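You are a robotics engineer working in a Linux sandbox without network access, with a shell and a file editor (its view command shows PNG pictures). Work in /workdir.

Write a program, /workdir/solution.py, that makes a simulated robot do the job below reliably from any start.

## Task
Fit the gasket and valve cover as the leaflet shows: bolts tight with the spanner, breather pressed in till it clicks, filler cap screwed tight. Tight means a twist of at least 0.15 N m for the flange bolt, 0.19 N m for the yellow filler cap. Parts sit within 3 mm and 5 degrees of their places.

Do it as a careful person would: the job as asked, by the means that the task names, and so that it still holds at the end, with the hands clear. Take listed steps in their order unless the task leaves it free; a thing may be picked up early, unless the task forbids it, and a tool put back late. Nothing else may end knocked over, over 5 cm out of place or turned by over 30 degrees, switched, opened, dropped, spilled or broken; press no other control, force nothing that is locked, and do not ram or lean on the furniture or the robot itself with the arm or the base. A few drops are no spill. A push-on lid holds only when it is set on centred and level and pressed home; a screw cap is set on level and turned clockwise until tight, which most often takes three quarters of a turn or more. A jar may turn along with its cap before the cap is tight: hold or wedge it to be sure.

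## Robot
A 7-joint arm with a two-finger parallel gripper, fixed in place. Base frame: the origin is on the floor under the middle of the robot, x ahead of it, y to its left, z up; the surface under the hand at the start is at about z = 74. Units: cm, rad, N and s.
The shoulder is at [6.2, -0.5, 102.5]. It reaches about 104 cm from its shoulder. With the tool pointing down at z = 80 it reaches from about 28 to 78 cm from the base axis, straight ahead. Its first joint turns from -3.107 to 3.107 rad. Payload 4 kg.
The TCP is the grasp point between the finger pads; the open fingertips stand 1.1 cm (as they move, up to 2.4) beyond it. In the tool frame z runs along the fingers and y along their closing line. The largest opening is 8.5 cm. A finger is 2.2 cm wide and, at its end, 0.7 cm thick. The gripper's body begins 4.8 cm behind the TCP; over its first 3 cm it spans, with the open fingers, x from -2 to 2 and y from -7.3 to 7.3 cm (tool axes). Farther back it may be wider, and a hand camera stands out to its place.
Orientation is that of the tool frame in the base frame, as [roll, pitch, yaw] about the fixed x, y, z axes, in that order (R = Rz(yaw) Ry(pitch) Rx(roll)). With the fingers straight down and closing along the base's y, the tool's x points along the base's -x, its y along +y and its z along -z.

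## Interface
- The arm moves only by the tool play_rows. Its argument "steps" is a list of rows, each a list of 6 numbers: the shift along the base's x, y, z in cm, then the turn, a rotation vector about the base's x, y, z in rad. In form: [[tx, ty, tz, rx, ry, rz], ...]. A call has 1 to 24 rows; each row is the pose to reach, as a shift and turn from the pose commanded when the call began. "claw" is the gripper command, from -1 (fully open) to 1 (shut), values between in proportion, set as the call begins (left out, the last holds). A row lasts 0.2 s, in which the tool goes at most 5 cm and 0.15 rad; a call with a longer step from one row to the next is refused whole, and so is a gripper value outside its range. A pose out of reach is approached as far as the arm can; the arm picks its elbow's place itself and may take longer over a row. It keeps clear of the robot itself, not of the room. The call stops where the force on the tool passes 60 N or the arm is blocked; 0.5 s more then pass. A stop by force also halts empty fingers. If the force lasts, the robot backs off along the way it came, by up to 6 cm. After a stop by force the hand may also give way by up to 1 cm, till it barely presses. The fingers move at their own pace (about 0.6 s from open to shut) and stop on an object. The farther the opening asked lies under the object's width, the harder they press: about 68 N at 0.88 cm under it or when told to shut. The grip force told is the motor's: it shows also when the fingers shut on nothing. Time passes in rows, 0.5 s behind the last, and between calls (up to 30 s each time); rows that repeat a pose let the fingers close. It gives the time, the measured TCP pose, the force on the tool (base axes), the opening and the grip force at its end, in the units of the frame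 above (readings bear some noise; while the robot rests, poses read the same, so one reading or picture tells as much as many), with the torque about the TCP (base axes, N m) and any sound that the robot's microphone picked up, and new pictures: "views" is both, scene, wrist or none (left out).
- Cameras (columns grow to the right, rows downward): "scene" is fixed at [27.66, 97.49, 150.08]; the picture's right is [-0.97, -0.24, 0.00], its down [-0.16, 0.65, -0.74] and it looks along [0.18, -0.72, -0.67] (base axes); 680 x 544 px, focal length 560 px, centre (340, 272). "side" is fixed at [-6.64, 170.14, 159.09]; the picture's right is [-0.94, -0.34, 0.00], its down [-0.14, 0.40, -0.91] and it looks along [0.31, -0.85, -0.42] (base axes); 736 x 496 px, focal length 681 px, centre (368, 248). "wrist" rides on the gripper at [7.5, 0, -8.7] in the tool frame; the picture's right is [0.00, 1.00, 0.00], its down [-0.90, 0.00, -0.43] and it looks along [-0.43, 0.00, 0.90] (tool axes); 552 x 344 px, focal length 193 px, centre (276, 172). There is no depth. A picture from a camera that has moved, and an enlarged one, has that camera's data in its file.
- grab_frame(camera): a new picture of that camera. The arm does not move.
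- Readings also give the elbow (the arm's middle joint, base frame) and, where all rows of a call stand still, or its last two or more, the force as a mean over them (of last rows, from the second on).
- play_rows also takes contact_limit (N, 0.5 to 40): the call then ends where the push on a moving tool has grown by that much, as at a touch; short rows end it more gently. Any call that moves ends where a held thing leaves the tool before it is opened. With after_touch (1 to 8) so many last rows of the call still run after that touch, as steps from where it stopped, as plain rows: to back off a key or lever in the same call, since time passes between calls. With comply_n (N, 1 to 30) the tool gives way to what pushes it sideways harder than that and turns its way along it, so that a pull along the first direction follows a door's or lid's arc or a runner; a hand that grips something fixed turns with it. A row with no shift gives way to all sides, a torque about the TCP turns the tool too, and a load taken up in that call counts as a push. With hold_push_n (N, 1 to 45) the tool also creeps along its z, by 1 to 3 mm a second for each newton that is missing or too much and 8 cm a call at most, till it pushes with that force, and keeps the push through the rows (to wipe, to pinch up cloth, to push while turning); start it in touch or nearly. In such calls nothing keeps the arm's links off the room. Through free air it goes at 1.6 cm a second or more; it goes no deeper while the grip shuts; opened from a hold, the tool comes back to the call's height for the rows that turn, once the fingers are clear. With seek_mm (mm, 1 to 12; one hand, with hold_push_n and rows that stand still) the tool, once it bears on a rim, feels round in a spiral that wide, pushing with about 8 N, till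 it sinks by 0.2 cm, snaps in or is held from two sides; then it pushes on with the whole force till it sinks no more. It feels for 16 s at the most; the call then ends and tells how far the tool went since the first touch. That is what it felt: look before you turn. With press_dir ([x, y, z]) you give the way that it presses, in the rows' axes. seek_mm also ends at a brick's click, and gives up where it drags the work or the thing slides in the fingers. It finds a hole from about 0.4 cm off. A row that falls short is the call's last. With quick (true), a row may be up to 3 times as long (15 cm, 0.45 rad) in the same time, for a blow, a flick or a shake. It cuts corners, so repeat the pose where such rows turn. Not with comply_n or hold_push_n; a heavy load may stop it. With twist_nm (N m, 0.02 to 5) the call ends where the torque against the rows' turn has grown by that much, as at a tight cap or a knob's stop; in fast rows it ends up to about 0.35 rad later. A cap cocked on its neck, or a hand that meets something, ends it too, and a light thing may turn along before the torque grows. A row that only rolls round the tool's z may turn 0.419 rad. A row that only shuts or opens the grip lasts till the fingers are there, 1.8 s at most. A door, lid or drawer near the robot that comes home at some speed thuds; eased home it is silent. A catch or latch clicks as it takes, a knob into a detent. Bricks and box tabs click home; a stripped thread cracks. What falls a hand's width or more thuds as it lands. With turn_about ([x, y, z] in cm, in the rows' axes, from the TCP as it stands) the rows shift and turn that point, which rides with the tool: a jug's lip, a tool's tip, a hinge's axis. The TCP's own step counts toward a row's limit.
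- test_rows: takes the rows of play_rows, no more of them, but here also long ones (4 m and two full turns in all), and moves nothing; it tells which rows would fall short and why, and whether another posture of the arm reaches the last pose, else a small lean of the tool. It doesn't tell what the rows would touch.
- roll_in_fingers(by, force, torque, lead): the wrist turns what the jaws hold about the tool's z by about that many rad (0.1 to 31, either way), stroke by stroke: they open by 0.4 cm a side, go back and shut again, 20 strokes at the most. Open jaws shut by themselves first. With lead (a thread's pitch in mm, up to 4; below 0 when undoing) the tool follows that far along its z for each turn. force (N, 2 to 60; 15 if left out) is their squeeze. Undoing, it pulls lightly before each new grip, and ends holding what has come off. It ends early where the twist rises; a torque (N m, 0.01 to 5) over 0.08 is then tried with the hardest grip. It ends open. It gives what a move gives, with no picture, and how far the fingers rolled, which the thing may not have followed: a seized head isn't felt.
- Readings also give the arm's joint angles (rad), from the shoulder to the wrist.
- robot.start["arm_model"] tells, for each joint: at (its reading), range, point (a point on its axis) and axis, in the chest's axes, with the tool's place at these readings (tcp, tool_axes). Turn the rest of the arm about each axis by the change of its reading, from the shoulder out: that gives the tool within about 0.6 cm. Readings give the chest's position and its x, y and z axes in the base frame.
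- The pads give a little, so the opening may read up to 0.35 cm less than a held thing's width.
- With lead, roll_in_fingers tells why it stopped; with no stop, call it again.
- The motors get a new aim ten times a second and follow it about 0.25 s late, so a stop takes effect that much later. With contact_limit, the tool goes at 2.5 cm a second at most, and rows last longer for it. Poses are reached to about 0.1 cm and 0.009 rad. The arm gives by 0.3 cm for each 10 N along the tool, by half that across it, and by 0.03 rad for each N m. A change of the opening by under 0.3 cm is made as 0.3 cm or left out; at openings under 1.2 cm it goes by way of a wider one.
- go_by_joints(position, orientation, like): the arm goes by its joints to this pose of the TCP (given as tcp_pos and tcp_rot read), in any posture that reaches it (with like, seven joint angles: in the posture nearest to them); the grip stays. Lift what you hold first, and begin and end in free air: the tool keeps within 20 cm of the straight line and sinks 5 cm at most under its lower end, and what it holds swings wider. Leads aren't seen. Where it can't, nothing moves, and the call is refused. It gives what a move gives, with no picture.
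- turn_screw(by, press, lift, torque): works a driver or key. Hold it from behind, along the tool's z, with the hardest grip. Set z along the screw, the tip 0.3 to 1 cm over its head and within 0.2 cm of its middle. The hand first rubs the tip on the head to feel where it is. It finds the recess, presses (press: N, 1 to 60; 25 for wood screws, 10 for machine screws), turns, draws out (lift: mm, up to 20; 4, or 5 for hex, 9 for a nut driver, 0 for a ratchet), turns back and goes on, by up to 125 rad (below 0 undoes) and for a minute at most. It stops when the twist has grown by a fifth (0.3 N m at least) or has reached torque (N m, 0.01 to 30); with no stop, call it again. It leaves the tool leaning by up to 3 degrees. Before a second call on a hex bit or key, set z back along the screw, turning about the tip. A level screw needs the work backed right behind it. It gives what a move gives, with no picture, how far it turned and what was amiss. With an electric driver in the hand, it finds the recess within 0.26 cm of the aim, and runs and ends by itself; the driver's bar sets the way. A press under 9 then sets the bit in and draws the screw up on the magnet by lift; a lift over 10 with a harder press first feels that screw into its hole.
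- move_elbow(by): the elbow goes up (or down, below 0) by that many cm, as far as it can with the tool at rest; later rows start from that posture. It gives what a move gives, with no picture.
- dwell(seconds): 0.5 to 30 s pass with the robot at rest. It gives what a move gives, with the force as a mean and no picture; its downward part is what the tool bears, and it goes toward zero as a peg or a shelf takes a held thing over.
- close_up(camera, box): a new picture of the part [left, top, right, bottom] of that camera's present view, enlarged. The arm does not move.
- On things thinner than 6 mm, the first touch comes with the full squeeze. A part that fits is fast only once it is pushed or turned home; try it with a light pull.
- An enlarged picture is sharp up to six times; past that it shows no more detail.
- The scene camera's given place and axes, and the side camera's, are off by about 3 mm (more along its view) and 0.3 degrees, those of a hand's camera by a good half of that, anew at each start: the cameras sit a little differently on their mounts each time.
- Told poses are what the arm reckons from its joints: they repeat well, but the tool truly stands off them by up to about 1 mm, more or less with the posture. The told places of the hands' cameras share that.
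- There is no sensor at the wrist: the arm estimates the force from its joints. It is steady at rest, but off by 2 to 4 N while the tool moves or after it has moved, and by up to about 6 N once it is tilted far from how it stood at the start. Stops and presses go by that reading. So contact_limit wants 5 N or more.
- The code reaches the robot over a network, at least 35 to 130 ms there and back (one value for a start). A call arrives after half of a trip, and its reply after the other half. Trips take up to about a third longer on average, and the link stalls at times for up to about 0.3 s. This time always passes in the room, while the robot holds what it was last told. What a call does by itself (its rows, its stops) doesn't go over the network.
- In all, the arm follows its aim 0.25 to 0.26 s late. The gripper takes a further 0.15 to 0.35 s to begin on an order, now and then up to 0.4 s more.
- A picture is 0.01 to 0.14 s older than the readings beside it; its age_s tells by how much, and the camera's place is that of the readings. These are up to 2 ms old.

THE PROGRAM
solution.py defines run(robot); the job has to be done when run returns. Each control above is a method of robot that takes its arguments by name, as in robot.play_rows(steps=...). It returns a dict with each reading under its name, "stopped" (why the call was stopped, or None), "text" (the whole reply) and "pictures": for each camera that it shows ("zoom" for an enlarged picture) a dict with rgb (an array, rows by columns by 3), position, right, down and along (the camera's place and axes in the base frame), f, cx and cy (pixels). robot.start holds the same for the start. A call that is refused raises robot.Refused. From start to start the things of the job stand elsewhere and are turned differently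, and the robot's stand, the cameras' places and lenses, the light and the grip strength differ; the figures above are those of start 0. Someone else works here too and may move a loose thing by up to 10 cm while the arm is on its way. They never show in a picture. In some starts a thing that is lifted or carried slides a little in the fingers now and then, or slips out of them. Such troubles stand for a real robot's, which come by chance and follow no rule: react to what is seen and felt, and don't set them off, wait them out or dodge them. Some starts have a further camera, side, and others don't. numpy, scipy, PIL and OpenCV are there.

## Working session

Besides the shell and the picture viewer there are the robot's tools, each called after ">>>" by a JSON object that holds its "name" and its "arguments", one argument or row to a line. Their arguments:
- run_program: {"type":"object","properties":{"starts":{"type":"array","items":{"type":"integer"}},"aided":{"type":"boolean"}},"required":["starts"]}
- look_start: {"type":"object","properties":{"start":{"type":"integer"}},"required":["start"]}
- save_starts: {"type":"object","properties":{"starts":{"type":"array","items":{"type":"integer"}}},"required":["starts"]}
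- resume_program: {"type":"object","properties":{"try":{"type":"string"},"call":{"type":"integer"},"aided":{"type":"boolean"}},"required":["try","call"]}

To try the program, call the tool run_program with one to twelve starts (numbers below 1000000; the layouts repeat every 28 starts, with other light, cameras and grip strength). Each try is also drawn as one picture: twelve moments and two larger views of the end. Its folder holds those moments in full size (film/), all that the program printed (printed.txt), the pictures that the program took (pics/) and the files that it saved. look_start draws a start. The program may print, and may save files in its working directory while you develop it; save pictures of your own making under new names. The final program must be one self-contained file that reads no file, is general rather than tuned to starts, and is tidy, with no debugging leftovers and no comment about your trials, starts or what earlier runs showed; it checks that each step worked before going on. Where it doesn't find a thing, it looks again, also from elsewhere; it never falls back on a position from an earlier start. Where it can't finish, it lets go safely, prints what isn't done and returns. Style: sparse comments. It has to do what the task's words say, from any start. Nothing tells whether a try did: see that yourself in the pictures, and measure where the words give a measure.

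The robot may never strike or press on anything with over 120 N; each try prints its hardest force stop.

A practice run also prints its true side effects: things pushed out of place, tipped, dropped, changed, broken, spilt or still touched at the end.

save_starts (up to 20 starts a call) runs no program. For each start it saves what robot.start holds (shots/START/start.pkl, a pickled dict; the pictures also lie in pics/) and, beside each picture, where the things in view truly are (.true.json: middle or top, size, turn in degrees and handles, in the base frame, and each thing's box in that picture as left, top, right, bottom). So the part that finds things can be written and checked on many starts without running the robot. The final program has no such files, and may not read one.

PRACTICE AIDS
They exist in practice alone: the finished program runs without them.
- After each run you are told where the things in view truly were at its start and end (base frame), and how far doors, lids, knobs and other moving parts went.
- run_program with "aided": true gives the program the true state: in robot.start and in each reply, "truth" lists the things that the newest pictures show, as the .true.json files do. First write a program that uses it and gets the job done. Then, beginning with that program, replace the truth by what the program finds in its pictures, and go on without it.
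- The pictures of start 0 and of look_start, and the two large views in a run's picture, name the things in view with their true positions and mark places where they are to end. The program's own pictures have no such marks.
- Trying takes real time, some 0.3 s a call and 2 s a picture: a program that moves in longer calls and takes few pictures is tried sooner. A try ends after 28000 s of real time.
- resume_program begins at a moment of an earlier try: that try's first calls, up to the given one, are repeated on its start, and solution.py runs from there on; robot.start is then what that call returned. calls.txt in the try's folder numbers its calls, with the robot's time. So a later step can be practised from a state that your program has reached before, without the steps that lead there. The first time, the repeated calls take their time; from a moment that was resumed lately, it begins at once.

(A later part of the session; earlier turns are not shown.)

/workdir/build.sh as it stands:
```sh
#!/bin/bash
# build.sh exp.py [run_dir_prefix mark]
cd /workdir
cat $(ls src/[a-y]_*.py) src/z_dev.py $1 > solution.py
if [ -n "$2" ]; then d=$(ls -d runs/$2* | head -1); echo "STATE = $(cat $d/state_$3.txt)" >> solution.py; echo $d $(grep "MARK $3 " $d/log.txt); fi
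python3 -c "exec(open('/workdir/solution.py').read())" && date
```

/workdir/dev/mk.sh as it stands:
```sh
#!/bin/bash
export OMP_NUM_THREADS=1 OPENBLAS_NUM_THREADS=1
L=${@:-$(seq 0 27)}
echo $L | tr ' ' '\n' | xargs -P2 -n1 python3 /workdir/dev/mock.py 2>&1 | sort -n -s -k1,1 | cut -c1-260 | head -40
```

```bash
cd /workdir && ./build.sh exp/none.py && time dev/mk.sh 16 25; cat dev/mock.py | head -120
```

```text
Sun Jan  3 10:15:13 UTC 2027
16 ok calls 278 sim 506 cpu 18 aside bolt 24 True
25 ok calls 274 sim 495 cpu 19 aside bolt 24 True | SHORT
# kinematic mock with perfect sight: tests logic and planning.  usage: mock.py layouts...
exec(open('/workdir/dev/u.py').read());src()
import time,types,traceback
VERB='-v' in sys.argv
DEV={}
def say(*a):
    if VERB or a[0] in('aside','rake'): OUT.append(' '.join(str(np.round(x,2)) if isinstance(x,(float,np.ndarray)) else str(x) for x in a if not isinstance(x,Pose)))
def last(*a): pass
dev_mark=dev_picture=last
def dev_err(*a): return ''
tru=dev_err
def dev_trouble(n,t): OUT.append('TROUBLE %s: %s'%(n,t))
class Fit:
    def __init__(s,views,shape,guess,*a,**k):
        s.pose=Pose(guess.p,guess.R);s.quality=1.;s.score=1
        s.edges=[types.SimpleNamespace(view=v,misses=lambda p:np.zeros(3),scale=1,weight=np.ones(50)) for v in views]
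def hexagon(view,frame,*a,**k): return frame*flat([0,0,0],np.random.rand()),1.,2.
class Mock:
    class Refused(Exception): pass
    def __init__(s,n):
        s.start=start(n);s.q=np.array(s.start['joint angles']);s.pose=forward(s.q)[2];s.open=8.5;s.n=0;s.t=0;s.flips=0
    def rep(s,stop=None,text='',**k):
        s.n+=1
        return dict(tcp_pos=s.pose.p,tcp_rot=Rotation.from_matrix(s.pose.R).as_euler('xyz'),opening=s.open,ft_force=[0,0,0],torque=[0,0,1.],finger_force=0,stopped=stop,text=text+' heard: snap',**{'joint angles':s.q},**k)
    def play_rows(s,steps,claw=None,**k):
        base=prev=s.job.arm.aim;assert 0<len(steps)<=24
        for r in steps:
            p=base.turned(r[3:]).shifted(r[:3]);v=rotvec(prev.R.T@p.R)
            assert np.linalg.norm(p.p-prev.p)<=5 and np.linalg.norm(v)<=(.419 if np.abs(v[:2]).max()<1e-3 else .15),'row too long'
            opts=[o for d in (0,-.01,.01,-.03,.03,-.08,.08,-.2,.2) for o in inverse(p,s.q[2]+d) if slack(o)>-.04]
            q=min(opts,key=lambda o:np.linalg.norm(o-s.q),default=None)
            if q is None or np.abs(q-s.q).max()>1.5: OUT.append('SHORT');return s.rep(text='out of reach')
            s.q,s.pose,prev=q,p,p;s.t+=.2
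        if claw is not None:
            s.open=(1-claw)/2*8.5
            f=sys._getframe(3)
            if f.f_code.co_name=='grasp' and s.open<f.f_locals['hold'].width: s.open=f.f_locals['hold'].width
            elif s.open==0 and 'cap' in f.f_code.co_name: s.open=1.2
        return s.rep('torque' if 'hold_push_n' in k and 'twist_nm' in k and np.random.rand()<.4 else None)
    def go_by_joints(s,position,orientation,like):
        s.t+=np.abs(s.q-like).max()*3+.7;s.q=np.array(like);s.pose=Pose(position,Rotation.from_euler('xyz',orientation).as_matrix());return s.rep()
    def roll_in_fingers(s,**k): return s.rep('the twist rose',**{'fingers rolled':5})
def layout(n):
    f='/workdir/dev/layouts/%d.pkl'%n
    if os.path.exists(f):
        d=pickle.load(open(f,'rb'));return Pose(*d['leaflet']),{p:[Pose(*x) for x in d[p.name]] for p in PARTS}
    top=true_head(n).at_height(74);L={p:[] for p in PARTS};L[spanner]=[top*flat([-17.5,-34.3,1.8],-np.pi/2)]
    for t in truth(n):
        k=t['name'].split()[-1];c=np.array(t['centre']);y=np.radians(t['yaw']);p=dict(cover=cover,cap=cap,gasket=gasket,valve=breather,bolt=bolt).get(k)
        if p: L[p].append(flat(c*[1,1,0],y+np.pi/2*p.large)*Pose(-p.shape.middle*X)*p.rest)
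    return top*Pose(19*X),L
def make(n):
    r=Mock(n);j=r.job=Job(r);b=j.bench;b.head=true_head(n);b.leaflet,b.loose=layout(n);DEV['job']=j
    j.arm.snap=lambda *a,**k:types.SimpleNamespace(pose=j.arm.pose*j.arm.mount,tool=j.arm.pose)
    return j
_print=print
def print(*a): pass
if __name__=='__main__':
  for n in [int(a) for a in sys.argv[1:] if a[0]!='-'] or range(28):
    OUT=[];t=time.time();j=make(n);res='ok'
    try:
        for name,step in j.steps()[2:]:
            t1=time.time()
            if not j.attempt(name,step,1): res='FAIL';break
            if time.time()-t1>12: OUT.append('slow %s %.0f'%(name,time.time()-t1))
        j.stand_clear()
    except Exception: res='CRASH '+traceback.format_exc(-2)
    _print(n,res,'calls %d sim %.0f cpu %.0f'%(j.arm.robot.n,j.arm.robot.t,time.time()-t),('\n' if VERB else ' | ').join(OUT),flush=True)
real	0m19.990s
user	0m34.685s
sys	0m2.940s
```

>>> {"name": "run_program", "arguments": {
  "starts": [16,25,12,9],
  "aided": true
}}

```text
start 16: the program ran to its end; ended at 1853 s after 748 calls; force stops 0; side effects: none; picture: runs/021_start16/film.png
truly, at the start (base frame, cm): cork gasket middle [56.0, -25.5, 75.5], turned -90.0 degrees; small valve cover middle [60.2, 42.3, 76.7], turned -88.0 degrees; flange bolt middle [44.9, 24.8, 74.5], turned -122.0 degrees; flange bolt middle [37.4, 20.5, 74.5], turned 66.0 degrees; flange bolt middle [43.9, 17.7, 74.5], turned 121.0 degrees; flange bolt middle [46.8, -9.4, 74.5], turned -175.0 degrees; breather valve middle [53.2, 24.4, 74.9], turned -135.0 degrees; yellow filler cap middle [38.2, 34.0, 75.7], turned -163.0 degrees; combination spanner middle [39.5, -22.0, 75.8], turned -90.0 degrees
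truly, at the end (base frame, cm): cork gasket middle [57.1, 5.1, 81.9], turned -90.0 degrees; small valve cover middle [57.0, 5.1, 84.8], turned -90.0 degrees; flange bolt middle [50.6, 14.5, 83.8], turned -84.0 degrees; flange bolt middle [63.4, -0.5, 83.8], turned 154.0 degrees; flange bolt middle [63.4, 10.5, 83.8], turned -169.0 degrees; flange bolt middle [50.6, -4.5, 83.8], turned -127.0 degrees; breather valve middle [56.9, -3.6, 87.8], turned -104.0 degrees; yellow filler cap middle [38.2, 34.0, 75.7], turned -163.0 degrees; combination spanner middle [39.5, -22.0, 75.8], turned -91.0 degrees
FAILED at press the breather in 15 a bolt did not come tight; 17 the breather did not click in; 17 a place cannot be looked at; 17 the breather was not found

start 25: the program ran to its end; ended at 1358 s after 397 calls; force stops 0; side effects: none; picture: runs/021_start25/film.png
truly, at the start (base frame, cm): cork gasket middle [61.0, -15.5, 75.5], turned -90.0 degrees; small valve cover middle [67.3, 44.2, 76.7], turned 79.0 degrees; flange bolt middle [50.2, 7.8, 74.5], turned 100.0 degrees; flange bolt middle [48.0, 13.3, 74.5], turned 178.0 degrees; flange bolt middle [40.6, 1.8, 74.5], turned -158.0 degrees; flange bolt middle [45.9, 27.7, 74.5], turned -143.0 degrees; breather valve middle [41.3, 42.8, 74.9], turned -21.0 degrees; yellow filler cap middle [49.4, 43.7, 75.7], turned 70.0 degrees; combination spanner middle [44.5, -12.0, 75.8], turned -90.0 degrees
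truly, at the end (base frame, cm): cork gasket middle [61.9, 15.1, 81.9], turned -90.0 degrees; small valve cover middle [62.0, 15.0, 84.8], turned -90.0 degrees; flange bolt middle [68.4, 20.5, 83.8], turned 37.0 degrees; flange bolt middle [55.6, 5.5, 83.8], turned -76.0 degrees; flange bolt middle [55.6, 24.5, 83.8], turned -18.0 degrees; flange bolt middle [68.4, 9.5, 83.8], turned 115.0 degrees; breather valve middle [41.3, 42.8, 74.9], turned -21.0 degrees; yellow filler cap middle [49.4, 43.7, 75.7], turned 70.0 degrees; combination spanner middle [55.6, -2.5, 74.3], turned 9.0 degrees
FAILED at tighten bolt 4 15 row 1 steps farther than a row can; nothing moved; 15 the spanner slipped out of the fingers; 15 a place cannot be looked at

start 12: the program ran to its end; ended at 1700 s after 595 calls; force stops 0; side effects: none; picture: runs/021_start12/film.png
truly, at the start (base frame, cm): cork gasket middle [61.0, -15.5, 75.5], turned -90.0 degrees; small valve cover middle [62.6, 52.1, 76.7], turned -99.0 degrees; flange bolt middle [50.7, 13.1, 74.5], turned -162.0 degrees; flange bolt middle [52.0, 33.3, 74.5], turned -174.0 degrees; flange bolt middle [50.7, 4.8, 74.5], turned -19.0 degrees; flange bolt middle [49.3, -15.8, 74.5], turned -107.0 degrees; breather valve middle [39.5, 25.9, 74.9], turned 58.0 degrees; yellow filler cap middle [42.8, 54.8, 75.7], turned -13.0 degrees; combination spanner middle [44.5, -12.0, 75.8], turned -90.0 degrees
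truly, at the end (base frame, cm): cork gasket middle [62.0, 15.1, 81.9], turned -90.0 degrees; small valve cover middle [62.0, 15.1, 84.8], turned -90.0 degrees; flange bolt middle [68.4, 20.5, 83.8], turned -58.0 degrees; flange bolt middle [55.6, 5.5, 83.8], turned -87.0 degrees; flange bolt middle [68.4, 9.5, 83.8], turned -53.0 degrees; flange bolt middle [55.6, 24.5, 83.8], turned -77.0 degrees; breather valve middle [39.5, 25.9, 74.9], turned 58.0 degrees; yellow filler cap middle [42.8, 54.8, 75.7], turned -13.0 degrees; combination spanner middle [71.8, 13.2, 74.8], turned 74.0 degrees
FAILED at put the spanner back 14 the arm was stopped on its way: the arm was blocked; the com; 16 the arm could not rise; 16 the spanner was not found; 16 the spanner was not found

start 9: the program ran to its end; ended at 1388 s after 530 calls; force stops 0; side effects: none; picture: runs/021_start9/film.png
truly, at the start (base frame, cm): cork gasket middle [71.0, -15.5, 75.5], turned -90.0 degrees; small valve cover middle [74.4, 41.1, 76.7], turned 8.0 degrees; flange bolt middle [54.5, 39.5, 74.7], turned 43.0 degrees; flange bolt middle [53.8, 44.7, 74.5], turned -100.0 degrees; flange bolt middle [46.9, 38.9, 74.4], turned -91.0 degrees; flange bolt middle [60.1, 26.1, 74.5], turned -144.0 degrees; breather valve middle [51.2, 55.5, 74.9], turned 102.0 degrees; yellow filler cap middle [50.4, 26.1, 75.7], turned -125.0 degrees; combination spanner middle [54.5, -12.0, 75.8], turned -90.0 degrees
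truly, at the end (base frame, cm): cork gasket middle [72.0, 15.1, 81.9], turned -90.0 degrees; small valve cover middle [72.1, 15.1, 84.8], turned -90.0 degrees; flange bolt middle [65.6, 5.5, 83.8], turned -89.0 degrees; flange bolt middle [78.4, 9.5, 83.9], turned 163.0 degrees; flange bolt middle [65.6, 24.5, 83.8], turned 84.0 degrees; flange bolt middle [78.4, 20.5, 84.2], turned -68.0 degrees; breather valve middle [51.2, 55.5, 74.9], turned 102.0 degrees; yellow filler cap middle [50.4, 26.1, 75.7], turned -125.0 degrees; combination spanner middle [58.8, 4.5, 74.3], turned -86.0 degrees
FAILED at tighten bolt 1 3 the cover slipped out of the fingers; 8 the bolt was not gripped; 8 the bolt was not gripped; 12 a bolt did not come tight; 12 a bolt did not come tight; 12 the spanner slipped out of the fingers
```

```bash
cd /workdir && grep -E '^(#|MARK)' runs/021_start16/log.txt | cut -c1-260 | head -150
```

```text
MARK 0 0 find the cylinder head cpu 0
# leaflet 0.32742605
# head <[57.12, 4.96, 81.8] [0.0, 0.0, -0.1]> 0.92 corr <[-0.05, 0.01, 0.39] [0.1, 0.0, 0.0]> block <[-17.56, -0.02, -5.53] [-0.0, -0.0, 0.0]>
MARK 1 14 find the parts cpu 1
# survey gas(0,1,-1;0) cov(-1,0,0;0) bol(-1,0,0;85) bol(0,1,0;85) bol(-2,0,0;85) bol(-1,-1,0;85) spa? bre(0,1,0;90) fil(-1,0,0;0)
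MARK 2 24 lay the gasket cpu 29
# measure gasket True 0.3 0.72 0.67 gas(0,2,-1;0)
# grasp gasket 0 0 3.0 hover <[0.01, 0.12, 0.0] [0.0, 0.0, 0.0]> 0.64
# sighted gasket <[0.02, 0.02, -0.13] [-0.3, 0.2, -0.1]> 0.89 0.13 prior gas(-1,1,0;0)
# laid gasket <[-0.03, 0.02, 0.11] [-0.1, -0.3, 0.0]> 0.86 <[-0.04, -0.03, 0.0] [0.0, 0.0, 0.0]> 0.73 gas(-1,1,0;0) [([57.0, 5.0, 82.0], -90.0, 0)]
MARK 3 50 lay the cover cpu 31
# measure cover True 0.15 0.78 0.78 cov(-1,0,0;0)
# grasp cover 0 0.0 6.2 hover <[-0.01, -0.01, 0.0] [0.0, 0.0, 0.2]> 0.84
# sighted cover <[0.03, -0.01, -0.02] [0.1, 0.0, 0.0]> 0.85 0.08 prior cov(1,-1,-1;0)
# lower -0.01
# laid cover <[0.02, -0.04, 0.04] [-0.0, -0.6, 0.0]> 0.81 <[0.02, -0.04, 0.0] [0.0, 0.0, 0.0]> 0.81 cov(-1,1,0;0) [([57.0, 5.0, 84.8], -90.0, 0)]
MARK 4 83 insert bolt 1 cpu 32
# measure bolt True 0.03 0.97 0.95 bol(-1,0,0;85)
# grasp bolt 0 0.04 1.88 hover <[-0.02, 0.01, 0.0] [0.0, -0.0, -0.0]> 0.94
# sighted bolt <[0.08, -0.01, -0.03] [-1.6, -0.2, 0.1]> 0.96 0.06 prior bol(0,-2,0;85)
# sighted bolt <[-0.04, -0.0, 0.14] [-4.9, 0.3, 0.3]> 0.98 0.08 prior bol(-2,1,-1;0)
# SLID bol(-2,0,1;0)
# aim bol(0,0,-1;0) [-0.04, -0.01, 0.28]
# stands <[0.08, 0.05, 0.02] [-17.9, 0.0, -0.0]> 0.86 bol(-1,1,0;0)
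MARK 5 109 run down bolt 1 cpu 33
# over 0.0 [0.31, 0.52, 0.0, 1.64, 0.0, 0.99, -0.31]
# 118 290.2 roll {'by': 31, 'force': 7, 'torque': 0.04, 'lead': 1.0} [50.7, 14.43, 88.59] [3.131, 0.009, 2.964] F [1.3, 0.0, -0.4] T [-0.03, -0.01, -0.01] o 1.56 0.2  ['mean force: [1.22, -0.31, -0.42]', 'fingers rolled: 15.882', 'strokes: 6']
# bol(-1,1,2;0)
# 119 349.5 roll {'by': 31, 'force': 7, 'torque': 0.04, 'lead': 1.0} [50.61, 14.46, 88.44] [3.14, 0.017, 2.957] F [0.6, 1.6, 0.4] T [-0.37, -0.12, -0.09] o 1.56 0.0  ['mean force: [0.52, 1.61, 0.41]', 'fingers rolled: 12.566', 'strokes: 5']
# bol(-1,1,0;0)
# 120 387.0 roll {'by': 31, 'force': 7, 'torque': 0.04, 'lead': 1.0} [50.58, 14.52, 88.35] [-3.124, -0.003, -0.893] F [2.3, -0.8, -1.3] T [0.08, 0.1, -0.01] o 1.56 0.1 the twist at the wrist rose to the torque asked for ['mean force: [2.16, -0.8, -1.09]', 'fin
# bol(-1,1,0;0)
MARK 6 121 insert bolt 2 cpu 33
# measure bolt True 0.16 0.94 0.58 bol(-1,0,0;85)
# grasp bolt 2 0.16 1.88 hover <[-0.03, 0.05, 0.0] [0.0, 0.0, -0.1]> 0.99
# sighted bolt <[-0.14, 0.01, 0.11] [0.1, 0.8, -0.2]> 0.97 0.03 prior bol(0,0,0;85)
# sighted bolt <[-0.03, -0.04, 0.08] [1.0, 0.0, -0.5]> 0.93 0.06 prior bol(0,-1,0;1)
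# aim bol(0,0,-1;1) [0.0, -0.06, 0.3]
# stands <[0.07, -0.12, -0.01] [8.7, -0.0, -0.0]> 0.95 bol(-1,1,0;0)
MARK 7 149 run down bolt 2 cpu 35
# over 0.0 [-0.01, 0.74, 0.0, 1.22, 0.0, 1.19, 0.01]
# 156 511.2 roll {'by': 31, 'force': 7, 'torque': 0.04, 'lead': 1.0} [63.4, -0.57, 88.55] [3.136, 0.007, 2.958] F [0.6, -0.1, -0.1] T [-0.05, -0.09, -0.06] o 1.75 0.1  ['mean force: [0.58, -0.15, -0.06]', 'fingers rolled: 15.882', 'strokes: 6']
# bol(-1,1,2;0)
# 157 580.4 roll {'by': 31, 'force': 7, 'torque': 0.04, 'lead': 1.0} [63.5, -0.55, 88.35] [-3.131, 0.016, 2.953] F [0.0, -0.2, 1.2] T [0.03, -0.25, 0.09] o 1.56 0.1  ['mean force: [-0.14, -0.35, 1.15]', 'fingers rolled: 15.708', 'strokes: 6']
# bol(-1,1,0;0)
# 158 604.4 roll {'by': 31, 'force': 7, 'torque': 0.04, 'lead': 1.0} [63.45, -0.54, 88.32] [-3.135, -0.014, -1.237] F [1.5, -1.7, 0.5] T [0.21, 0.14, 0.22] o 1.56 0.2 the twist at the wrist rose to the torque asked for ['mean force: [1.46, -1.85, 0.48]', 'fing
# bol(-1,1,0;0)
MARK 8 159 insert bolt 3 cpu 36
# measure bolt True 0.17 0.75 0.63 bol(-1,0,0;85)
# grasp bolt 78 1.72 1.28 hover <[0.01, 0.05, 0.0] [-0.0, -0.0, 0.1]> 0.99
# sighted bolt <[-0.16, -0.0, 0.15] [-1.3, 0.6, 0.1]> 0.93 0.05 prior bol(0,0,0;85)
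# refused it found no way there; nothing moved [-0.47, 0.53, 0.05, 1.71, -0.43, 1.14, -0.87] [-0.65, 0.85, 0.0, 1.4, -0.78, 1.69, 2.47]
# sighted bolt <[-0.0, -0.0, -0.04] [0.1, -0.1, -0.2]> 0.97 0.04 prior bol(1,0,0;0)
# aim bol(0,0,1;0) [-0.05, 0.04, 0.26]
# stands <[0.06, -0.1, -0.01] [5.6, 0.0, -0.0]> 0.93 bol(-1,1,0;0)
MARK 9 187 run down bolt 3 cpu 37
# over 0.0 [-0.1, 0.48, 0.0, 1.71, 0.0, 0.95, 0.1]
# 196 748.6 roll {'by': 31, 'force': 7, 'torque': 0.04, 'lead': 1.0} [50.66, -4.61, 88.61] [3.13, 0.007, 2.433] F [2.2, 0.3, -0.3] T [-0.1, 0.29, 0.13] o 1.56 0.0  ['mean force: [2.08, 0.24, -0.3]', 'fingers rolled: 16.406', 'strokes: 6']
# bol(-1,1,2;0)
# 197 819.0 roll {'by': 31, 'force': 7, 'torque': 0.04, 'lead': 1.0} [50.61, -4.57, 88.33] [3.131, 0.023, 2.423] F [1.2, 1.1, 0.3] T [-0.08, 0.09, 0.11] o 1.56 0.0  ['mean force: [1.09, 1.09, 0.38]', 'fingers rolled: 15.708', 'strokes: 6']
# bol(-1,1,0;0)
# 198 841.7 roll {'by': 31, 'force': 7, 'torque': 0.04, 'lead': 1.0} [50.61, -4.58, 88.29] [-3.124, 0.011, -2.218] F [-0.2, 1.1, -0.9] T [-0.19, 0.0, 0.16] o 1.56 0.0 the twist at the wrist rose to the torque asked for ['mean force: [-0.17, 1.09, -0.86]', 'fin
# bol(-1,1,0;0)
MARK 10 199 insert bolt 4 cpu 38
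# measure bolt True 0.05 0.89 0.83 bol(-1,1,0;85)
# aside bolt 24 True
# grasp bolt 1 0.04 1.78 hover <[-0.02, -0.01, 0.0] [-0.0, 0.0, 0.3]> 0.99
# refused it found no way there; nothing moved [0.56, 0.22, 0.01, 2.29, -2.06, -0.12, -0.53] [0.43, 0.41, 0.18, 2.18, -1.36, 0.46, -0.3]
# measure bolt True 0.02 0.98 0.99 bol(-1,0,0;85)
# grasp bolt 2 0.16 1.88 hover <[0.03, -0.02, 0.0] [0.0, -0.0, -0.1]> 0.98
# sighted bolt <[-0.24, -0.04, 0.14] [-9.9, 0.7, 0.5]> 0.76 0.06 prior bol(1,1,-1;85)
# sighted bolt <[0.11, -0.01, 0.02] [-17.4, -0.3, 0.0]> 0.94 0.12 prior bol(-1,1,0;1)
# SLID bol(0,1,-1;1)
# aim bol(-1,1,1;1) [-0.03, -0.02, 0.3]
# stands <[0.04, 0.11, 0.04] [-6.8, -0.0, 0.0]> 0.91 bol(-1,1,0;0)
MARK 11 257 run down bolt 4 cpu 42
# over 0.0 [0.18, 0.76, 0.0, 1.17, 0.0, 1.21, -0.18]
# 264 1032.7 roll {'by': 31, 'force': 7, 'torque': 0.04, 'lead': 1.0} [63.52, 10.42, 88.45] [3.138, 0.009, -2.971] F [1.4, 0.4, -0.1] T [-0.11, 0.09, 0.2] o 1.75 0.0  ['mean force: [1.56, 0.36, -0.04]', 'fingers rolled: 15.533', 'strokes: 6']
# bol(-1,1,2;0)
# 265 1101.6 roll {'by': 31, 'force': 7, 'torque': 0.04, 'lead': 1.0} [63.48, 10.46, 88.22] [-3.133, 0.007, -2.974] F [1.5, -1.3, 0.5] T [0.14, -0.05, -0.02] o 1.56 0.1  ['mean force: [1.51, -1.37, 0.49]', 'fingers rolled: 15.708', 'strokes: 6']
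# bol(-1,1,0;0)
# 266 1125.5 roll {'by': 31, 'force': 7, 'torque': 0.04, 'lead': 1.0} [63.48, 10.44, 88.21] [3.14, -0.009, -0.536] F [0.3, -2.3, 0.7] T [0.35, -0.01, 0.06] o 1.56 0.0 the twist at the wrist rose to the torque asked for ['mean force: [0.23, -2.23, 0.74]', 'fing
# bol(-1,1,0;0)
MARK 12 267 tighten bolt 1 cpu 42
# measure spanner True 0.17 0.75 0.71 spa(0,2,0;0)
# grasp spanner 0 0.0 2.6 hover <[-0.07, 0.03, 0.0] [0.0, 0.0, 0.1]> 0.89
# sighted spanner <[-0.02, 0.09, -0.1] [0.2, 0.8, 0.3]> 0.78 0.16 prior spa(-1,1,0;0)
# sighted spanner <[-0.0, -0.05, 0.16] [-0.1, 2.8, -0.4]> 0.48 0.45 prior spa(-1,0,0;3)
# SLID spa(-1,0,-3;3)
# hex [-0.08, 0.04, 0.83] 0.13 0.98 2.5 spanner spa(-1,0,3;6)
# stroke True [352.42, 330.0] [0.0, 0.15, 0.07, 0.2, 0.27]
# sighted spanner <[0.03, 0.01, 0.03] [0.1, 0.1, -0.4]> 0.46 0.07 prior spa(-1,1,-3;6)
# hex [-0.12, 0.04, 0.83] -0.18 1.03 2.38 spanner spa(-1,0,3;6)
# stroke True [394.46, 330.0] [0.0, 0.23, 0.19, 0.18, 0.31, 0.32, 0.08, 0.28, 0.38, 0.38, 0.42, 0.48, 0.53, 0.69]
# sighted spanner <[0.1, -0.01, -0.01] [-0.1, -1.1, -0.6]> 0.38 0.16 prior spa(-1,1,-3;6)
# SLID spa(-2,1,-3;6)
# hex [-0.12, 0.03, 0.83] -0.2 1.0 2.67 spanner spa(-2,0,3;6)
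# stroke False [393.45, 330.0] [0.0]
# sighted spanner <[0.0, -0.0, 0.05] [0.1, -0.4, 0.4]> 0.48 0.06 prior spa(-1,0,-3;7)
# hex [-0.09, 0.04, 0.83] -0.22 0.98 2.75 spanner spa(-1,0,3;7)
# stroke False [392.4, 330.0] [0.0]
# sighted spanner <[0.02, -0.0, 0.02] [0.1, -0.3, 0.5]> 0.48 0.07 prior spa(-1,0,-2;7)
# hex [-0.07, 0.03, 0.83] -0.23 0.98 2.73 spanner spa(-1,0,3;7)
# stroke False [392.02, 330.0] [0.0]
# sighted spanner <[0.02, 0.0, 0.02] [0.2, -0.1, 0.5]> 0.47 0.08 prior spa(-2,0,-3;6)
# hex [-0.08, 0.04, 0.83] -0.22 0.98 2.77 spanner spa(-1,-1,3;6)
# stroke False [392.21, 330.0] [0.0]
# sighted spanner <[0.01, 0.01, 0.06] [0.2, -0.3, 0.5]> 0.47 0.09 prior spa(-1,0,-3;6)
# SLID spa(-1,0,-3;6)
# hex [-0.07, 0.03, 0.83] -0.17 0.98 2.74 spanner spa(-1,-1,4;6)
# stroke False [335.29, 330.0] [0.0]
# sighted spanner <[-0.0, 0.02, -0.04] [0.0, -0.0, 0.1]> 0.45 0.04 prior spa(-2,1,-4;7)
# hex [-0.08, 0.04, 0.83] -0.27 0.97 2.24 spanner spa(-1,0,4;7)
# stroke False [389.47, 330.0] [0.0]
# sighted spanner <[-0.01, -0.0, -0.05] [0.1, -0.3, -0.0]> 0.48 0.07 prior spa(-1,0,-3;6)
# hex [-0.07, 0.04, 0.83] -0.22 0.98 2.67 spanner spa(-1,0,4;6)
# stroke True [392.13, 330.0] [0.0, 0.54, 0.67, 0.67]
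# sighted spanner <[0.04, 0.02, 0.1] [0.0, -0.6, -0.9]> 0.43 0.13 prior spa(-1,0,-5;8)
# SLID spa(-2,0,-6;8)
MARK 13 366 tighten bolt 2 cpu 46
# sighted spanner <[0.02, -0.03, 0.32] [0.1, -3.0, 0.6]> 0.52 0.18 prior spa(1,0,-8;13)
# SLID spa(1,1,-10;13)
# hex [-0.09, 0.01, 0.83] -0.45 0.98 2.27 spanner spa(0,2,9;12)
# stroke True [139.4, 80.0] [0.0, 0.12, 0.06, 0.2, 0.43, 0.16, 0.15, 0.19, 0.12, 0.18, -0.06, 0.01, 0.24]
# sighted spanner <[0.06, -0.0, -0.44] [-0.0, -5.3, 0.5]> 0.49 0.84 prior spa(2,0,-10;11)
# SLID spa(2,1,-4;11)
# hex [-0.07, 0.04, 0.83] -0.41 1.01 2.2 spanner spa(1,1,4;11)
# stroke True [141.48, 80.0] [0.0, 0.21, 0.42, 0.24, 0.27, 0.29, 0.19, 0.45, 0.28, 0.1, 0.48, 0.58, 0.8]
# sighted spanner <[0.0, -0.03, -0.14] [-0.0, -5.8, 0.0]> 0.57 0.73 prior spa(1,0,-4;6)
# SLID spa(1,0,0;6)
# hex [-0.09, -0.01, 0.83] -0.36 0.98 2.38 spanner spa(0,1,0;6)
# stroke True [144.34, 80.0] [0.0, 0.07, 0.13, 0.12, 0.28, 0.12, 0.16, 0.11, 0.13, 0.27, 0.24, 0.26, 0.16, 0.17]
# sighted spanner <[0.03, -0.02, -0.21] [-0.1, 0.2, 0.1]> 0.57 0.17 prior spa(0,0,0;2)
# SLID spa(0,0,2;2)
# hex [-0.1, 0.05, 0.83] -0.35 1.02 2.49 spanner spa(0,0,-2;2)
# stroke True [85.17, 80.0] [0.0, 1.05]
# sighted spanner <[0.09, 0.04, 0.01] [0.3, 0.6, -0.4]> 0.58 0.16 prior spa(1,1,1;1)
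# SLID spa(0,1,1;1)
# hex [-0.08, 0.05, 0.83] -0.35 1.02 2.42 spanner spa(1,0,-1;1)
# stroke True [144.86, 80.0] [0.0, 0.64, 0.8]
# sighted spanner <[0.05, -0.0, -0.43] [0.0, -4.1, -0.0]> 0.64 0.8 prior spa(0,1,1;2)
# SLID spa(-1,1,6;2)
MARK 14 443 tighten bolt 3 cpu 47
# sighted spanner <[-0.01, 0.01, -0.2] [0.0, -0.8, 0.3]> 0.54 0.07 prior spa(-2,0,6;15)
# hex [-0.06, 0.03, 0.83] -0.13 1.03 2.06 spanner spa(-1,-1,-7;2)
# stroke False [337.39, 305.0] [0.0]
# sighted spanner <[-0.07, 0.01, -0.1] [0.1, 0.1, 0.2]> 0.48 0.11 prior spa(-3,1,6;2)
# SLID spa(-2,1,7;2)
# hex [-0.06, 0.02, 0.83] -0.36 1.02 2.31 spanner spa(-1,-1,-7;2)
# stroke False [324.12, 305.0] [0.0]
```

```bash
cd /workdir && grep -E '^(#|MARK)' runs/021_start16/log.txt | cut -c1-200 | tail -n +151 | grep -v -E 'sighted spanner|SLID spa' | tail -40; grep -A40 'MARK 17 ' runs/021_start16/log.txt | cut -c1-200 | tail -12
```

```text
# hex [-0.1, 0.03, 0.83] -0.03 1.04 2.1 spanner spa(-2,0,-5;2)
# stroke False [283.23, 225.0] [0.0]
# hex [-0.07, 0.03, 0.83] -0.03 1.03 2.18 spanner spa(-1,0,-5;1)
# stroke False [283.26, 225.0] [0.0]
# hex [-0.11, 0.05, 0.83] -0.02 1.04 2.28 spanner spa(-2,0,-4;1)
# stroke False [283.99, 225.0] [0.0]
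# hex [-0.1, 0.05, 0.83] -0.01 1.03 2.12 spanner spa(-1,0,-6;1)
# stroke False [284.65, 225.0] [0.0]
# hex [-0.1, 0.06, 0.83] -0.01 1.03 2.09 spanner spa(-2,0,-5;1)
# stroke False [284.18, 225.0] [0.0]
# hex [-0.1, 0.05, 0.83] 0.03 1.02 2.17 spanner spa(-2,0,-6;1)
# stroke False [286.64, 225.0] [0.0]
# hex [-0.06, 0.05, 0.83] 0.01 1.02 2.17 spanner spa(-1,0,-5;1)
# stroke False [285.47, 225.0] [0.0]
# hex [-0.09, 0.03, 0.83] -0.02 1.03 2.19 spanner spa(-1,1,-5;1)
# stroke False [284.07, 225.0] [0.0]
# TROUBLE tighten bolt 4 a bolt did not come tight
MARK 15r 615 tighten bolt 4 cpu 51
# measure spanner True 0.24 0.74 0.58 spa(0,2,0;0)
# grasp spanner 0 0.0 2.6 hover <[-0.1, -0.02, 0.0] [0.0, 0.0, 0.0]> 0.85
# hex [-0.09, 0.1, 0.83] -0.02 1.05 2.08 spanner spa(-1,1,0;3)
# stroke True [283.81, 225.0] [0.0, 0.21, 0.34, 0.05, 0.25, 0.04, 0.24, 0.4, 0.41, 0.62, 0.69]
MARK 16 651 put the spanner back cpu 53
# measure spanner True 0.25 0.78 0.61 spa(0,2,0;0)
MARK 17 664 press the breather in cpu 53
# measure breather True 0.11 0.78 0.65 bre(-1,1,0;90)
# grasp breather 2 0.16 3.2 hover <[0.2, -0.04, 0.0] [0.0, 0.0, 0.0]> 0.46
# sighted breather <[-0.09, -0.0, 0.11] [0.0, 0.7, -0.1]> 0.51 0.07 prior bre(1,-1,-1;90)
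# sighted breather <[-0.18, -0.02, -0.08] [-0.0, -6.3, 0.0]> 0.14 0.38 prior bre(2,-1,-1;0)
# SLID bre(0,0,0;0)
# aim bre(0,-1,1;7)
# 1.07
# pressed  36.0 [-0.15, 0.07, 0.51] [([56.9, -3.7, 87.7], -104.0, 8)]
# TROUBLE press the breather in the breather did not click in
MARK 17r 709 press the breather in cpu 54
# not there breather 0.32
# TROUBLE press the breather in a place cannot be looked at
MARK 17rr 715 press the breather in cpu 55
# TROUBLE press the breather in the breather was not found
# END FAILED at press the breather in
687 1754.6 play {'contact_limit': 6} [56.51, -5.51, 88.92] [-3.124, -1.178, 1.295] F [-4.8, 2.2, 0.9] T [-0.11, 0.25, 0.04] o 1.86 67.0 stopped in row 3: the force on the tool changed by as much as wa
# 1.07
688 1755.7 play {} [56.52, -5.52, 88.91] [-3.124, -1.18, 1.298] F [-5.1, 3.1, 2.3] T [-0.07, 0.26, 0.06] o 1.86 67.1  ['mean force: [-5.16, 3.11, 2.27]'] press_breather/f q [-0.695, 0.997, -0.068, 1.4
689 1756.9 play {} [56.53, -5.52, 88.84] [-3.126, -1.183, 1.3] F [-5.1, 3.1, 4.8] T [-0.06, 0.31, 0.17] o 1.86 66.9  ['mean force: [-5.11, 3.07, 4.8]'] press_breather/f q [-0.696, 1.0, -0.07, 1.482, -
690 1758.1 play {} [56.53, -5.52, 88.82] [-3.128, -1.183, 1.302] F [-5.1, 3.1, 5.6] T [-0.06, 0.3, 0.18] o 1.86 66.0  ['mean force: [-5.16, 3.07, 5.53]'] press_breather/f q [-0.696, 1.0, -0.07, 1.482,
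691 1759.3 play {} [56.51, -5.55, 88.7] [-3.129, -1.185, 1.304] F [-5.6, 1.8, 6.9] T [0.12, 0.3, 0.28] o 1.86 66.7  ['mean force: [-5.57, 1.74, 6.95]'] press_breather/f q [-0.698, 1.004, -0.072, 1.482
692 1760.5 play {} [56.51, -5.52, 88.64] [-3.133, -1.185, 1.307] F [-5.8, 1.4, 8.2] T [0.12, 0.23, 0.17] o 1.86 67.3  ['mean force: [-5.77, 1.41, 8.19]'] press_breather/f q [-0.698, 1.005, -0.072, 1.4
693 1761.8 play {} [56.51, -5.49, 88.48] [-3.131, -1.187, 1.307] F [-4.9, 2.1, 7.7] T [0.14, 0.17, 0.33] o 1.86 66.8  ['mean force: [-4.96, 2.19, 7.76]'] press_breather/f q [-0.698, 1.009, -0.072, 1.4
694 1762.9 play {} [56.49, -5.5, 88.47] [3.138, -1.189, 1.318] F [-5.3, 1.8, 10.4] T [0.19, 0.17, 0.34] o 1.86 66.9  ['mean force: [-5.46, 1.88, 10.31]'] press_breather/f q [-0.7, 1.011, -0.073, 1.484
695 1764.1 play {} [56.5, -5.5, 88.47] [3.141, -1.19, 1.316] F [-7.6, 1.6, 12.3] T [0.21, 0.2, 0.36] o 1.86 66.4  ['mean force: [-7.63, 1.64, 12.23]'] press_breather/f q [-0.7, 1.011, -0.075, 1.482, -
696 1765.3 play {} [56.5, -5.51, 88.46] [3.138, -1.194, 1.32] F [-8.4, 1.3, 15.6] T [0.26, 0.22, 0.38] o 1.86 67.3  ['mean force: [-8.34, 1.36, 15.63]'] press_breather/f q [-0.702, 1.014, -0.075, 1.48
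697 1766.5 play {} [56.5, -5.51, 88.45] [3.136, -1.195, 1.323] F [-8.6, 1.3, 17.4] T [0.3, 0.22, 0.39] o 1.86 66.9  ['mean force: [-8.68, 1.26, 17.36]'] press_breather/f q [-0.702, 1.016, -0.077, 1.47
```

```bash
cd /workdir && grep -E '^(#|MARK)' runs/021_start9/log.txt | cut -c1-200 | grep -v ' roll ' | head -100
```

```text
MARK 0 0 find the cylinder head cpu 0
# leaflet 0.53141516
# head <[71.92, 14.98, 81.8] [0.0, 0.0, -0.1]> 0.93 corr <[0.1, 0.06, 0.63] [-0.1, -0.0, -0.1]> block <[-17.5, -0.03, -5.64] [0.0, 0.0, -0.0]>
MARK 1 14 find the parts cpu 1
# survey gas(2,0,-1;0) cov(2,-1,0;0) bol(1,0,0;85) bol(1,0,0;85) bol(1,1,2;90) bol(2,0,-1;82) spa? bre(1,0,0;90) fil(1,-1,0;0)
MARK 2 22 lay the gasket cpu 30
# measure gasket True 0.06 0.89 0.87 gas(1,0,-1;0)
# grasp gasket 0 0 3.0 hover <[0.0, -0.05, 0.0] [0.0, 0.0, -0.0]> 0.86
# sighted gasket <[0.06, 0.04, -0.04] [-0.7, -0.0, -0.0]> 0.91 0.17 prior gas(0,-1,1;0)
# laid gasket <[-0.04, 0.03, -0.0] [0.4, 0.3, -0.0]> 0.87 <[-0.04, 0.07, 0.0] [0.0, 0.0, -0.0]> 0.88 gas(1,-1,0;0) [([72.0, 15.0, 82.0], -90.0, 0)]
MARK 3 52 lay the cover cpu 31
# measure cover True 0.12 0.65 0.59 cov(1,-1,0;0)
# grasp cover 7 0.84 6.2 hover <[-0.04, 0.01, 0.0] [0.0, 0.0, -0.3]> 0.6
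# TROUBLE lay the cover the cover slipped out of the fingers
MARK 3r 68 lay the cover cpu 32
# measure cover True 0.2 0.65 0.51 cov(1,0,0;0)
# grasp cover 7 0.84 6.2 hover <[0.04, 0.01, 0.0] [0.0, 0.0, -0.1]> 0.58
# sighted cover <[0.07, 0.02, 0.14] [-0.2, 0.0, -0.0]> 0.81 0.14 prior cov(1,0,0;0)
# lower -0.11
# laid cover <[-0.01, 0.02, -0.1] [0.1, -0.1, -0.1]> 0.81 <[0.02, -0.01, 0.0] [0.0, 0.0, -0.0]> 0.66 cov(1,0,0;0) [([72.0, 15.0, 84.8], -90.0, 0)]
MARK 4 94 insert bolt 1 cpu 33
# measure bolt True 0.25 0.94 0.67 bol(1,1,-1;82)
# grasp bolt 0 0.04 1.88 hover <[0.04, 0.01, -0.0] [0.0, 0.0, -0.2]> 0.93
# sighted bolt <[-0.05, -0.0, -0.06] [6.5, 2.7, -0.9]> 0.98 0.15 prior bol(1,0,1;82)
# sighted bolt <[-0.03, -0.02, -0.04] [1.2, 0.2, -0.1]> 1.0 0.05 prior bol(2,0,1;3)
# aim bol(1,1,1;3) [-0.01, -0.08, 0.2]
# SEEK [-0.06, -0.09, -0.33]
# 119 238.1 play {'hold_push_n': 8, 'seek_mm': 5, 'press_dir': [0, 0, -1]} [64.0, 22.96, 87.02] [-3.138, -1.361, 0.752] F [-3.4, 5.0, 7.4] T [0.17, -0.22, -0.1] o 0.53 59.0  ['mean force: [-0.33, -1.0
# stands <[0.04, -0.01, 0.0] [-5.8, 0.0, 0.0]> 0.6 bol(0,0,0;0)
MARK 5 123 run down bolt 1 cpu 34
# over 0.0 [0.39, 0.92, 0.0, 0.84, 0.0, 1.37, -0.39]
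# bol(0,0,3;0)
# bol(0,0,0;0)
# bol(0,0,0;0)
MARK 6 135 insert bolt 2 cpu 34
# measure bolt True 0.05 0.98 0.95 bol(1,1,0;85)
# grasp bolt 2 0.16 1.88 hover <[-0.04, 0.06, 0.0] [-0.0, 0.0, 0.0]> 0.94
# sighted bolt <[-0.05, -0.01, 0.06] [1.0, 0.6, 0.1]> 0.92 0.04 prior bol(0,0,0;85)
# sighted bolt <[-0.0, -0.01, -0.01] [-6.7, 0.1, -0.3]> 0.98 0.04 prior bol(0,1,1;0)
# aim bol(0,-1,-1;0) [-0.02, 0.01, 0.29]
# stands <[0.02, -0.02, -0.03] [-14.7, 0.0, -0.0]> 0.91 bol(1,0,0;0)
MARK 7 163 run down bolt 2 cpu 36
# over 0.08 [0.13, 1.19, 0.0, 0.27, -0.0, 1.6, -0.13]
# bol(1,0,3;0)
# bol(1,0,1;0)
MARK 8 173 insert bolt 3 cpu 36
# measure bolt False 0.36 0.97 0.64 bol(1,1,0;90)
# grasp bolt 34 1.16 1.88 hover <[0.02, 0.04, 0.0] [0.0, -0.1, -0.4]> 0.98
# 188 659.5 play {} [54.11, 39.77, 77.18] [3.14, 0.04, 2.489] F [-2.7, -0.5, 11.0] T [-0.33, -0.11, -0.2] o 1.92 2.0  
# TROUBLE insert bolt 3 the bolt was not gripped
MARK 8r 191 insert bolt 3 cpu 37
# measure bolt False 0.37 0.96 0.63 bol(1,1,0;90)
# grasp bolt 34 1.16 1.88 hover <[0.02, 0.07, 0.0] [0.0, -0.0, -0.0]> 1.0
# 203 687.3 play {} [54.12, 39.75, 77.17] [-3.14, 0.049, 2.489] F [-3.7, -3.8, 10.7] T [-0.1, -0.19, 0.05] o 1.92 2.6  
# TROUBLE insert bolt 3 the bolt was not gripped
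MARK 8rr 206 insert bolt 3 cpu 38
# measure bolt False 0.28 0.97 0.68 bol(1,1,1;90)
# grasp bolt 86 1.8 1.88 hover <[0.04, 0.03, 0.0] [-0.0, -0.0, 0.2]> 0.98
# sighted bolt <[0.01, 0.03, 0.02] [2.4, -0.7, 0.3]> 0.96 0.05 prior bol(1,0,-2;90)
# sighted bolt <[0.02, -0.01, 0.0] [1.4, 0.1, 0.3]> 0.97 0.03 prior bol(0,1,-2;1)
# aim bol(0,-2,1;1) [-0.01, -0.02, 0.28]
# stands <[0.06, 0.03, -0.02] [6.2, 0.0, 0.0]> 0.85 bol(1,0,0;0)
MARK 9 231 run down bolt 3 cpu 39
# over 0.0 [0.09, 0.8, 0.0, 1.11, 0.0, 1.24, -0.09]
# bol(1,0,2;0)
# bol(1,0,0;0)
# bol(1,0,0;0)
MARK 10 241 insert bolt 4 cpu 40
# measure bolt True 0.16 0.94 0.84 bol(0,0,0;85)
# aside bolt 24 True
# grasp bolt 1 0.04 1.78 hover <[-0.0, -0.04, 0.0] [0.0, 0.0, -0.1]> 0.96
# measure bolt True 0.12 0.93 0.83 bol(0,0,0;85)
# grasp bolt 2 0.16 1.88 hover <[-0.01, -0.01, 0.0] [0.0, 0.0, -0.2]> 0.94
# sighted bolt <[-0.06, 0.03, 0.03] [2.3, 0.1, 0.0]> 0.89 0.03 prior bol(0,0,0;85)
# sighted bolt <[0.34, 0.01, -0.18] [-0.6, -1.0, 0.7]> 0.87 0.09 prior bol(0,0,1;0)
# SLID bol(2,-1,-2;0)
# aim bol(0,1,3;1) [-0.02, 0.02, 0.3]
# stands <[0.1, -0.03, -0.01] [27.1, 0.0, -0.0]> 0.91 bol(0,0,0;0)
MARK 11 287 run down bolt 4 cpu 44
# over 0.14 [0.27, 1.21, 0.0, 0.23, -0.0, 1.56, -0.27]
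# bol(0,0,4;0)
MARK 12 297 tighten bolt 1 cpu 44
# measure spanner True 0.16 0.71 0.72 spa(1,0,0;0)
# grasp spanner 4 0.6 2.6 hover <[-0.01, 0.02, 0.0] [0.0, 0.0, -0.0]> 0.65
# sighted spanner <[0.06, 0.04, -0.07] [0.1, -0.1, -0.1]> 0.81 0.07 prior spa(0,0,0;0)
# sighted spanner <[0.02, 0.01, 0.09] [0.7, 0.5, 0.1]> 0.61 0.08 prior spa(0,1,0;4)
# hex [-0.04, -0.03, 0.83] -0.37 0.99 1.83 spanner spa(0,1,1;4)
# stroke False [264.03, 240.0] [0.0]
# sighted spanner <[0.07, 0.02, 0.15] [0.2, 1.1, 0.0]> 0.54 0.14 prior spa(0,0,0;4)
# SLID spa(-1,0,-1;4)
# hex [-0.03, -0.09, 0.83] 0.46 0.95 2.65 spanner spa(0,0,2;4)
# stroke False [251.46, 240.0] [0.0]
# sighted spanner <[-0.08, 0.01, -0.03] [-0.0, -1.0, -0.2]> 0.57 0.1 prior spa(-2,0,-2;4)
# SLID spa(-1,0,-1;4)
# hex [-0.05, -0.07, 0.83] 0.44 0.94 2.69 spanner spa(0,0,2;4)
# stroke False [250.41, 240.0] [0.0]
# sighted spanner <[0.03, -0.0, -0.01] [0.4, 0.0, 0.5]> 0.62 0.09 prior spa(-1,0,-1;3)
# SLID spa(-1,0,-1;3)
# hex [-0.09, -0.07, 0.83] 0.45 0.94 2.67 spanner spa(0,0,1;3)
# stroke False [250.57, 240.0] [0.0]
```

```bash
cd /workdir && awk '/MARK 3 /,/MARK 3r/' runs/021_start9/log.txt | cut -c1-330 | tail -9; cat dev/pv.py; ls runs/021_start9 | head -20; cat runs/021_start9/printed.txt
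```

```text
# grasp cover 7 0.84 6.2 hover <[-0.04, 0.01, 0.0] [0.0, 0.0, -0.3]> 0.6
64 133.2 play {'contact_limit': 10} [74.3, 41.12, 79.98] [3.14, -0.276, 0.136] F [0.0, 0.7, 0.9] T [-0.13, 0.01, -0.03] o 6.15 0.0   settle/grasp q [0.592, 1.323, 0.031, 0.346, 0.096, 1.227, -0.473]
65 134.7 play {'claw': 1.0} [74.32, 41.14, 79.99] [3.14, -0.279, 0.136] F [0.0, 0.1, 1.6] T [0.21, 0.46, 0.05] o 4.0 61.6  ['mean force: [-0.3, 0.59, 1.33]'] grip/grasp q [0.592, 1.319, 0.031, 0.353, 0.096, 1.22, -0.475]
66 137.4 play {'contact_limit': 25} [74.34, 41.18, 83.97] [3.141, -0.281, 0.136] F [0.2, 0.8, 0.2] T [-0.03, -0.05, -0.01] o 0.0 38.4 stopped in row 6: the held thing left the tool  grasp/take q [0.592, 1.3, 0.031, 0.272, 0.093, 1.318, -0.463]
PRINT lay the cover: the cover slipped out of the fingers
# TROUBLE lay the cover the cover slipped out of the fingers
67 138.9 play {'claw': 0.72} [74.35, 41.18, 84.0] [3.141, -0.281, 0.136] F [0.2, 0.9, 0.4] T [-0.05, -0.05, -0.02] o 1.21 0.0  ['mean force: [0.27, 0.93, 0.42]'] grip/let_go q [0.592, 1.299, 0.031, 0.272, 0.093, 1.318, -0.463]
68 140.9 play {'contact_limit': 25} [74.29, 41.16, 86.92] [3.141, -0.281, 0.136] F [-0.6, -0.1, 1.2] T [0.05, -0.09, -0.1] o 1.21 0.1   let_go/attempt q [0.59, 1.311, 0.033, 0.152, 0.089, 1.426, -0.452]
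MARK 3r 68 lay the cover cpu 32
# usage: pv.py RUN n1 n2 a-b ... [-c cols] [-k scale] [-raw]
exec(open('/workdir/dev/u.py').read())
a=sys.argv[1:];cols=3;k=1.0;raw=False
if '-c' in a: i=a.index('-c');cols=int(a[i+1]);del a[i:i+2]
if '-k' in a: i=a.index('-k');k=float(a[i+1]);del a[i:i+2]
if '-raw' in a: a.remove('-raw');raw=True
ims=[];run=None
for t in a:
    if '_' in t:
        n,s=t.split('_');run=os.path.basename(glob.glob('/workdir/runs/%03d_start%s'%(int(n),s))[0] if glob.glob('/workdir/runs/%03d_start%s'%(int(n),s)) else glob.glob('/workdir/runs/%03d_*'%int(n))[0]);F={}
        try:
            f=open(rundir(run)+'/fits.pkl','rb')
            while True:
                rec,q,p,R=pickle.load(f)
                for m in {r[0] for r in rec}: F[m]=([r for r in rec if r[0]==m],q)
        except (EOFError,FileNotFoundError): pass
        N=len(glob.glob(rundir(run)+'/v[0-9]*.pkl'))
        continue
    ns=range(N-int(t[1:])+1,N+1) if t[0]=='L' else range(int(t.split('-')[0]),int(t.split('-')[-1])+1)
    for n in ns:
        v=pic(run,n);kk=k*552/v.rgb.shape[1] if v.rgb.shape[0]<400 else k*344/v.rgb.shape[0]*1.28
        im=cv2.resize(v.rgb,None,fx=kk,fy=kk,interpolation=cv2.INTER_CUBIC if kk>=1 else cv2.INTER_AREA);q=''
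        if n in F and not raw:
            q='%.2f'%F[n][1]
            for _,P,Q,W in F[n][0]:
                for p,qq,w in zip(P,Q,W):
                    good=w>.2 and np.linalg.norm(p-qq)<2
                    cv2.circle(im,tuple(np.round(((p+.5)*kk-.5)*16).astype(int).tolist()),12,(0,255,0) if good else (255,0,0),-1,cv2.LINE_AA,4)
        h=int(344*k);o=max(0,(im.shape[0]-h)//2);im=im[o:o+h]
        ims.append(lab(im,'%s #%d %s %s'%(run[9:],n,[w for w in v.who if w not in('tiles','<listcomp>')][0],q)))
show(ims,cols)
calls.txt
film
film.png
fits.pkl
log.txt
pics
printed.txt
solution.py
state_0.txt
state_1.txt
state_10.txt
state_11.txt
state_12.txt
state_12r.txt
state_12rr.txt
state_2.txt
state_3.txt
state_3r.txt
state_4.txt
state_5.txt
FAILED at tighten bolt 1 3 the cover slipped out of the fingers; 8 the bolt was not gripped; 8 the bolt was not gripped; 12 a bolt did not come tight; 12 a bolt did not come tight; 12 the spanner slipped out of the fingers
```

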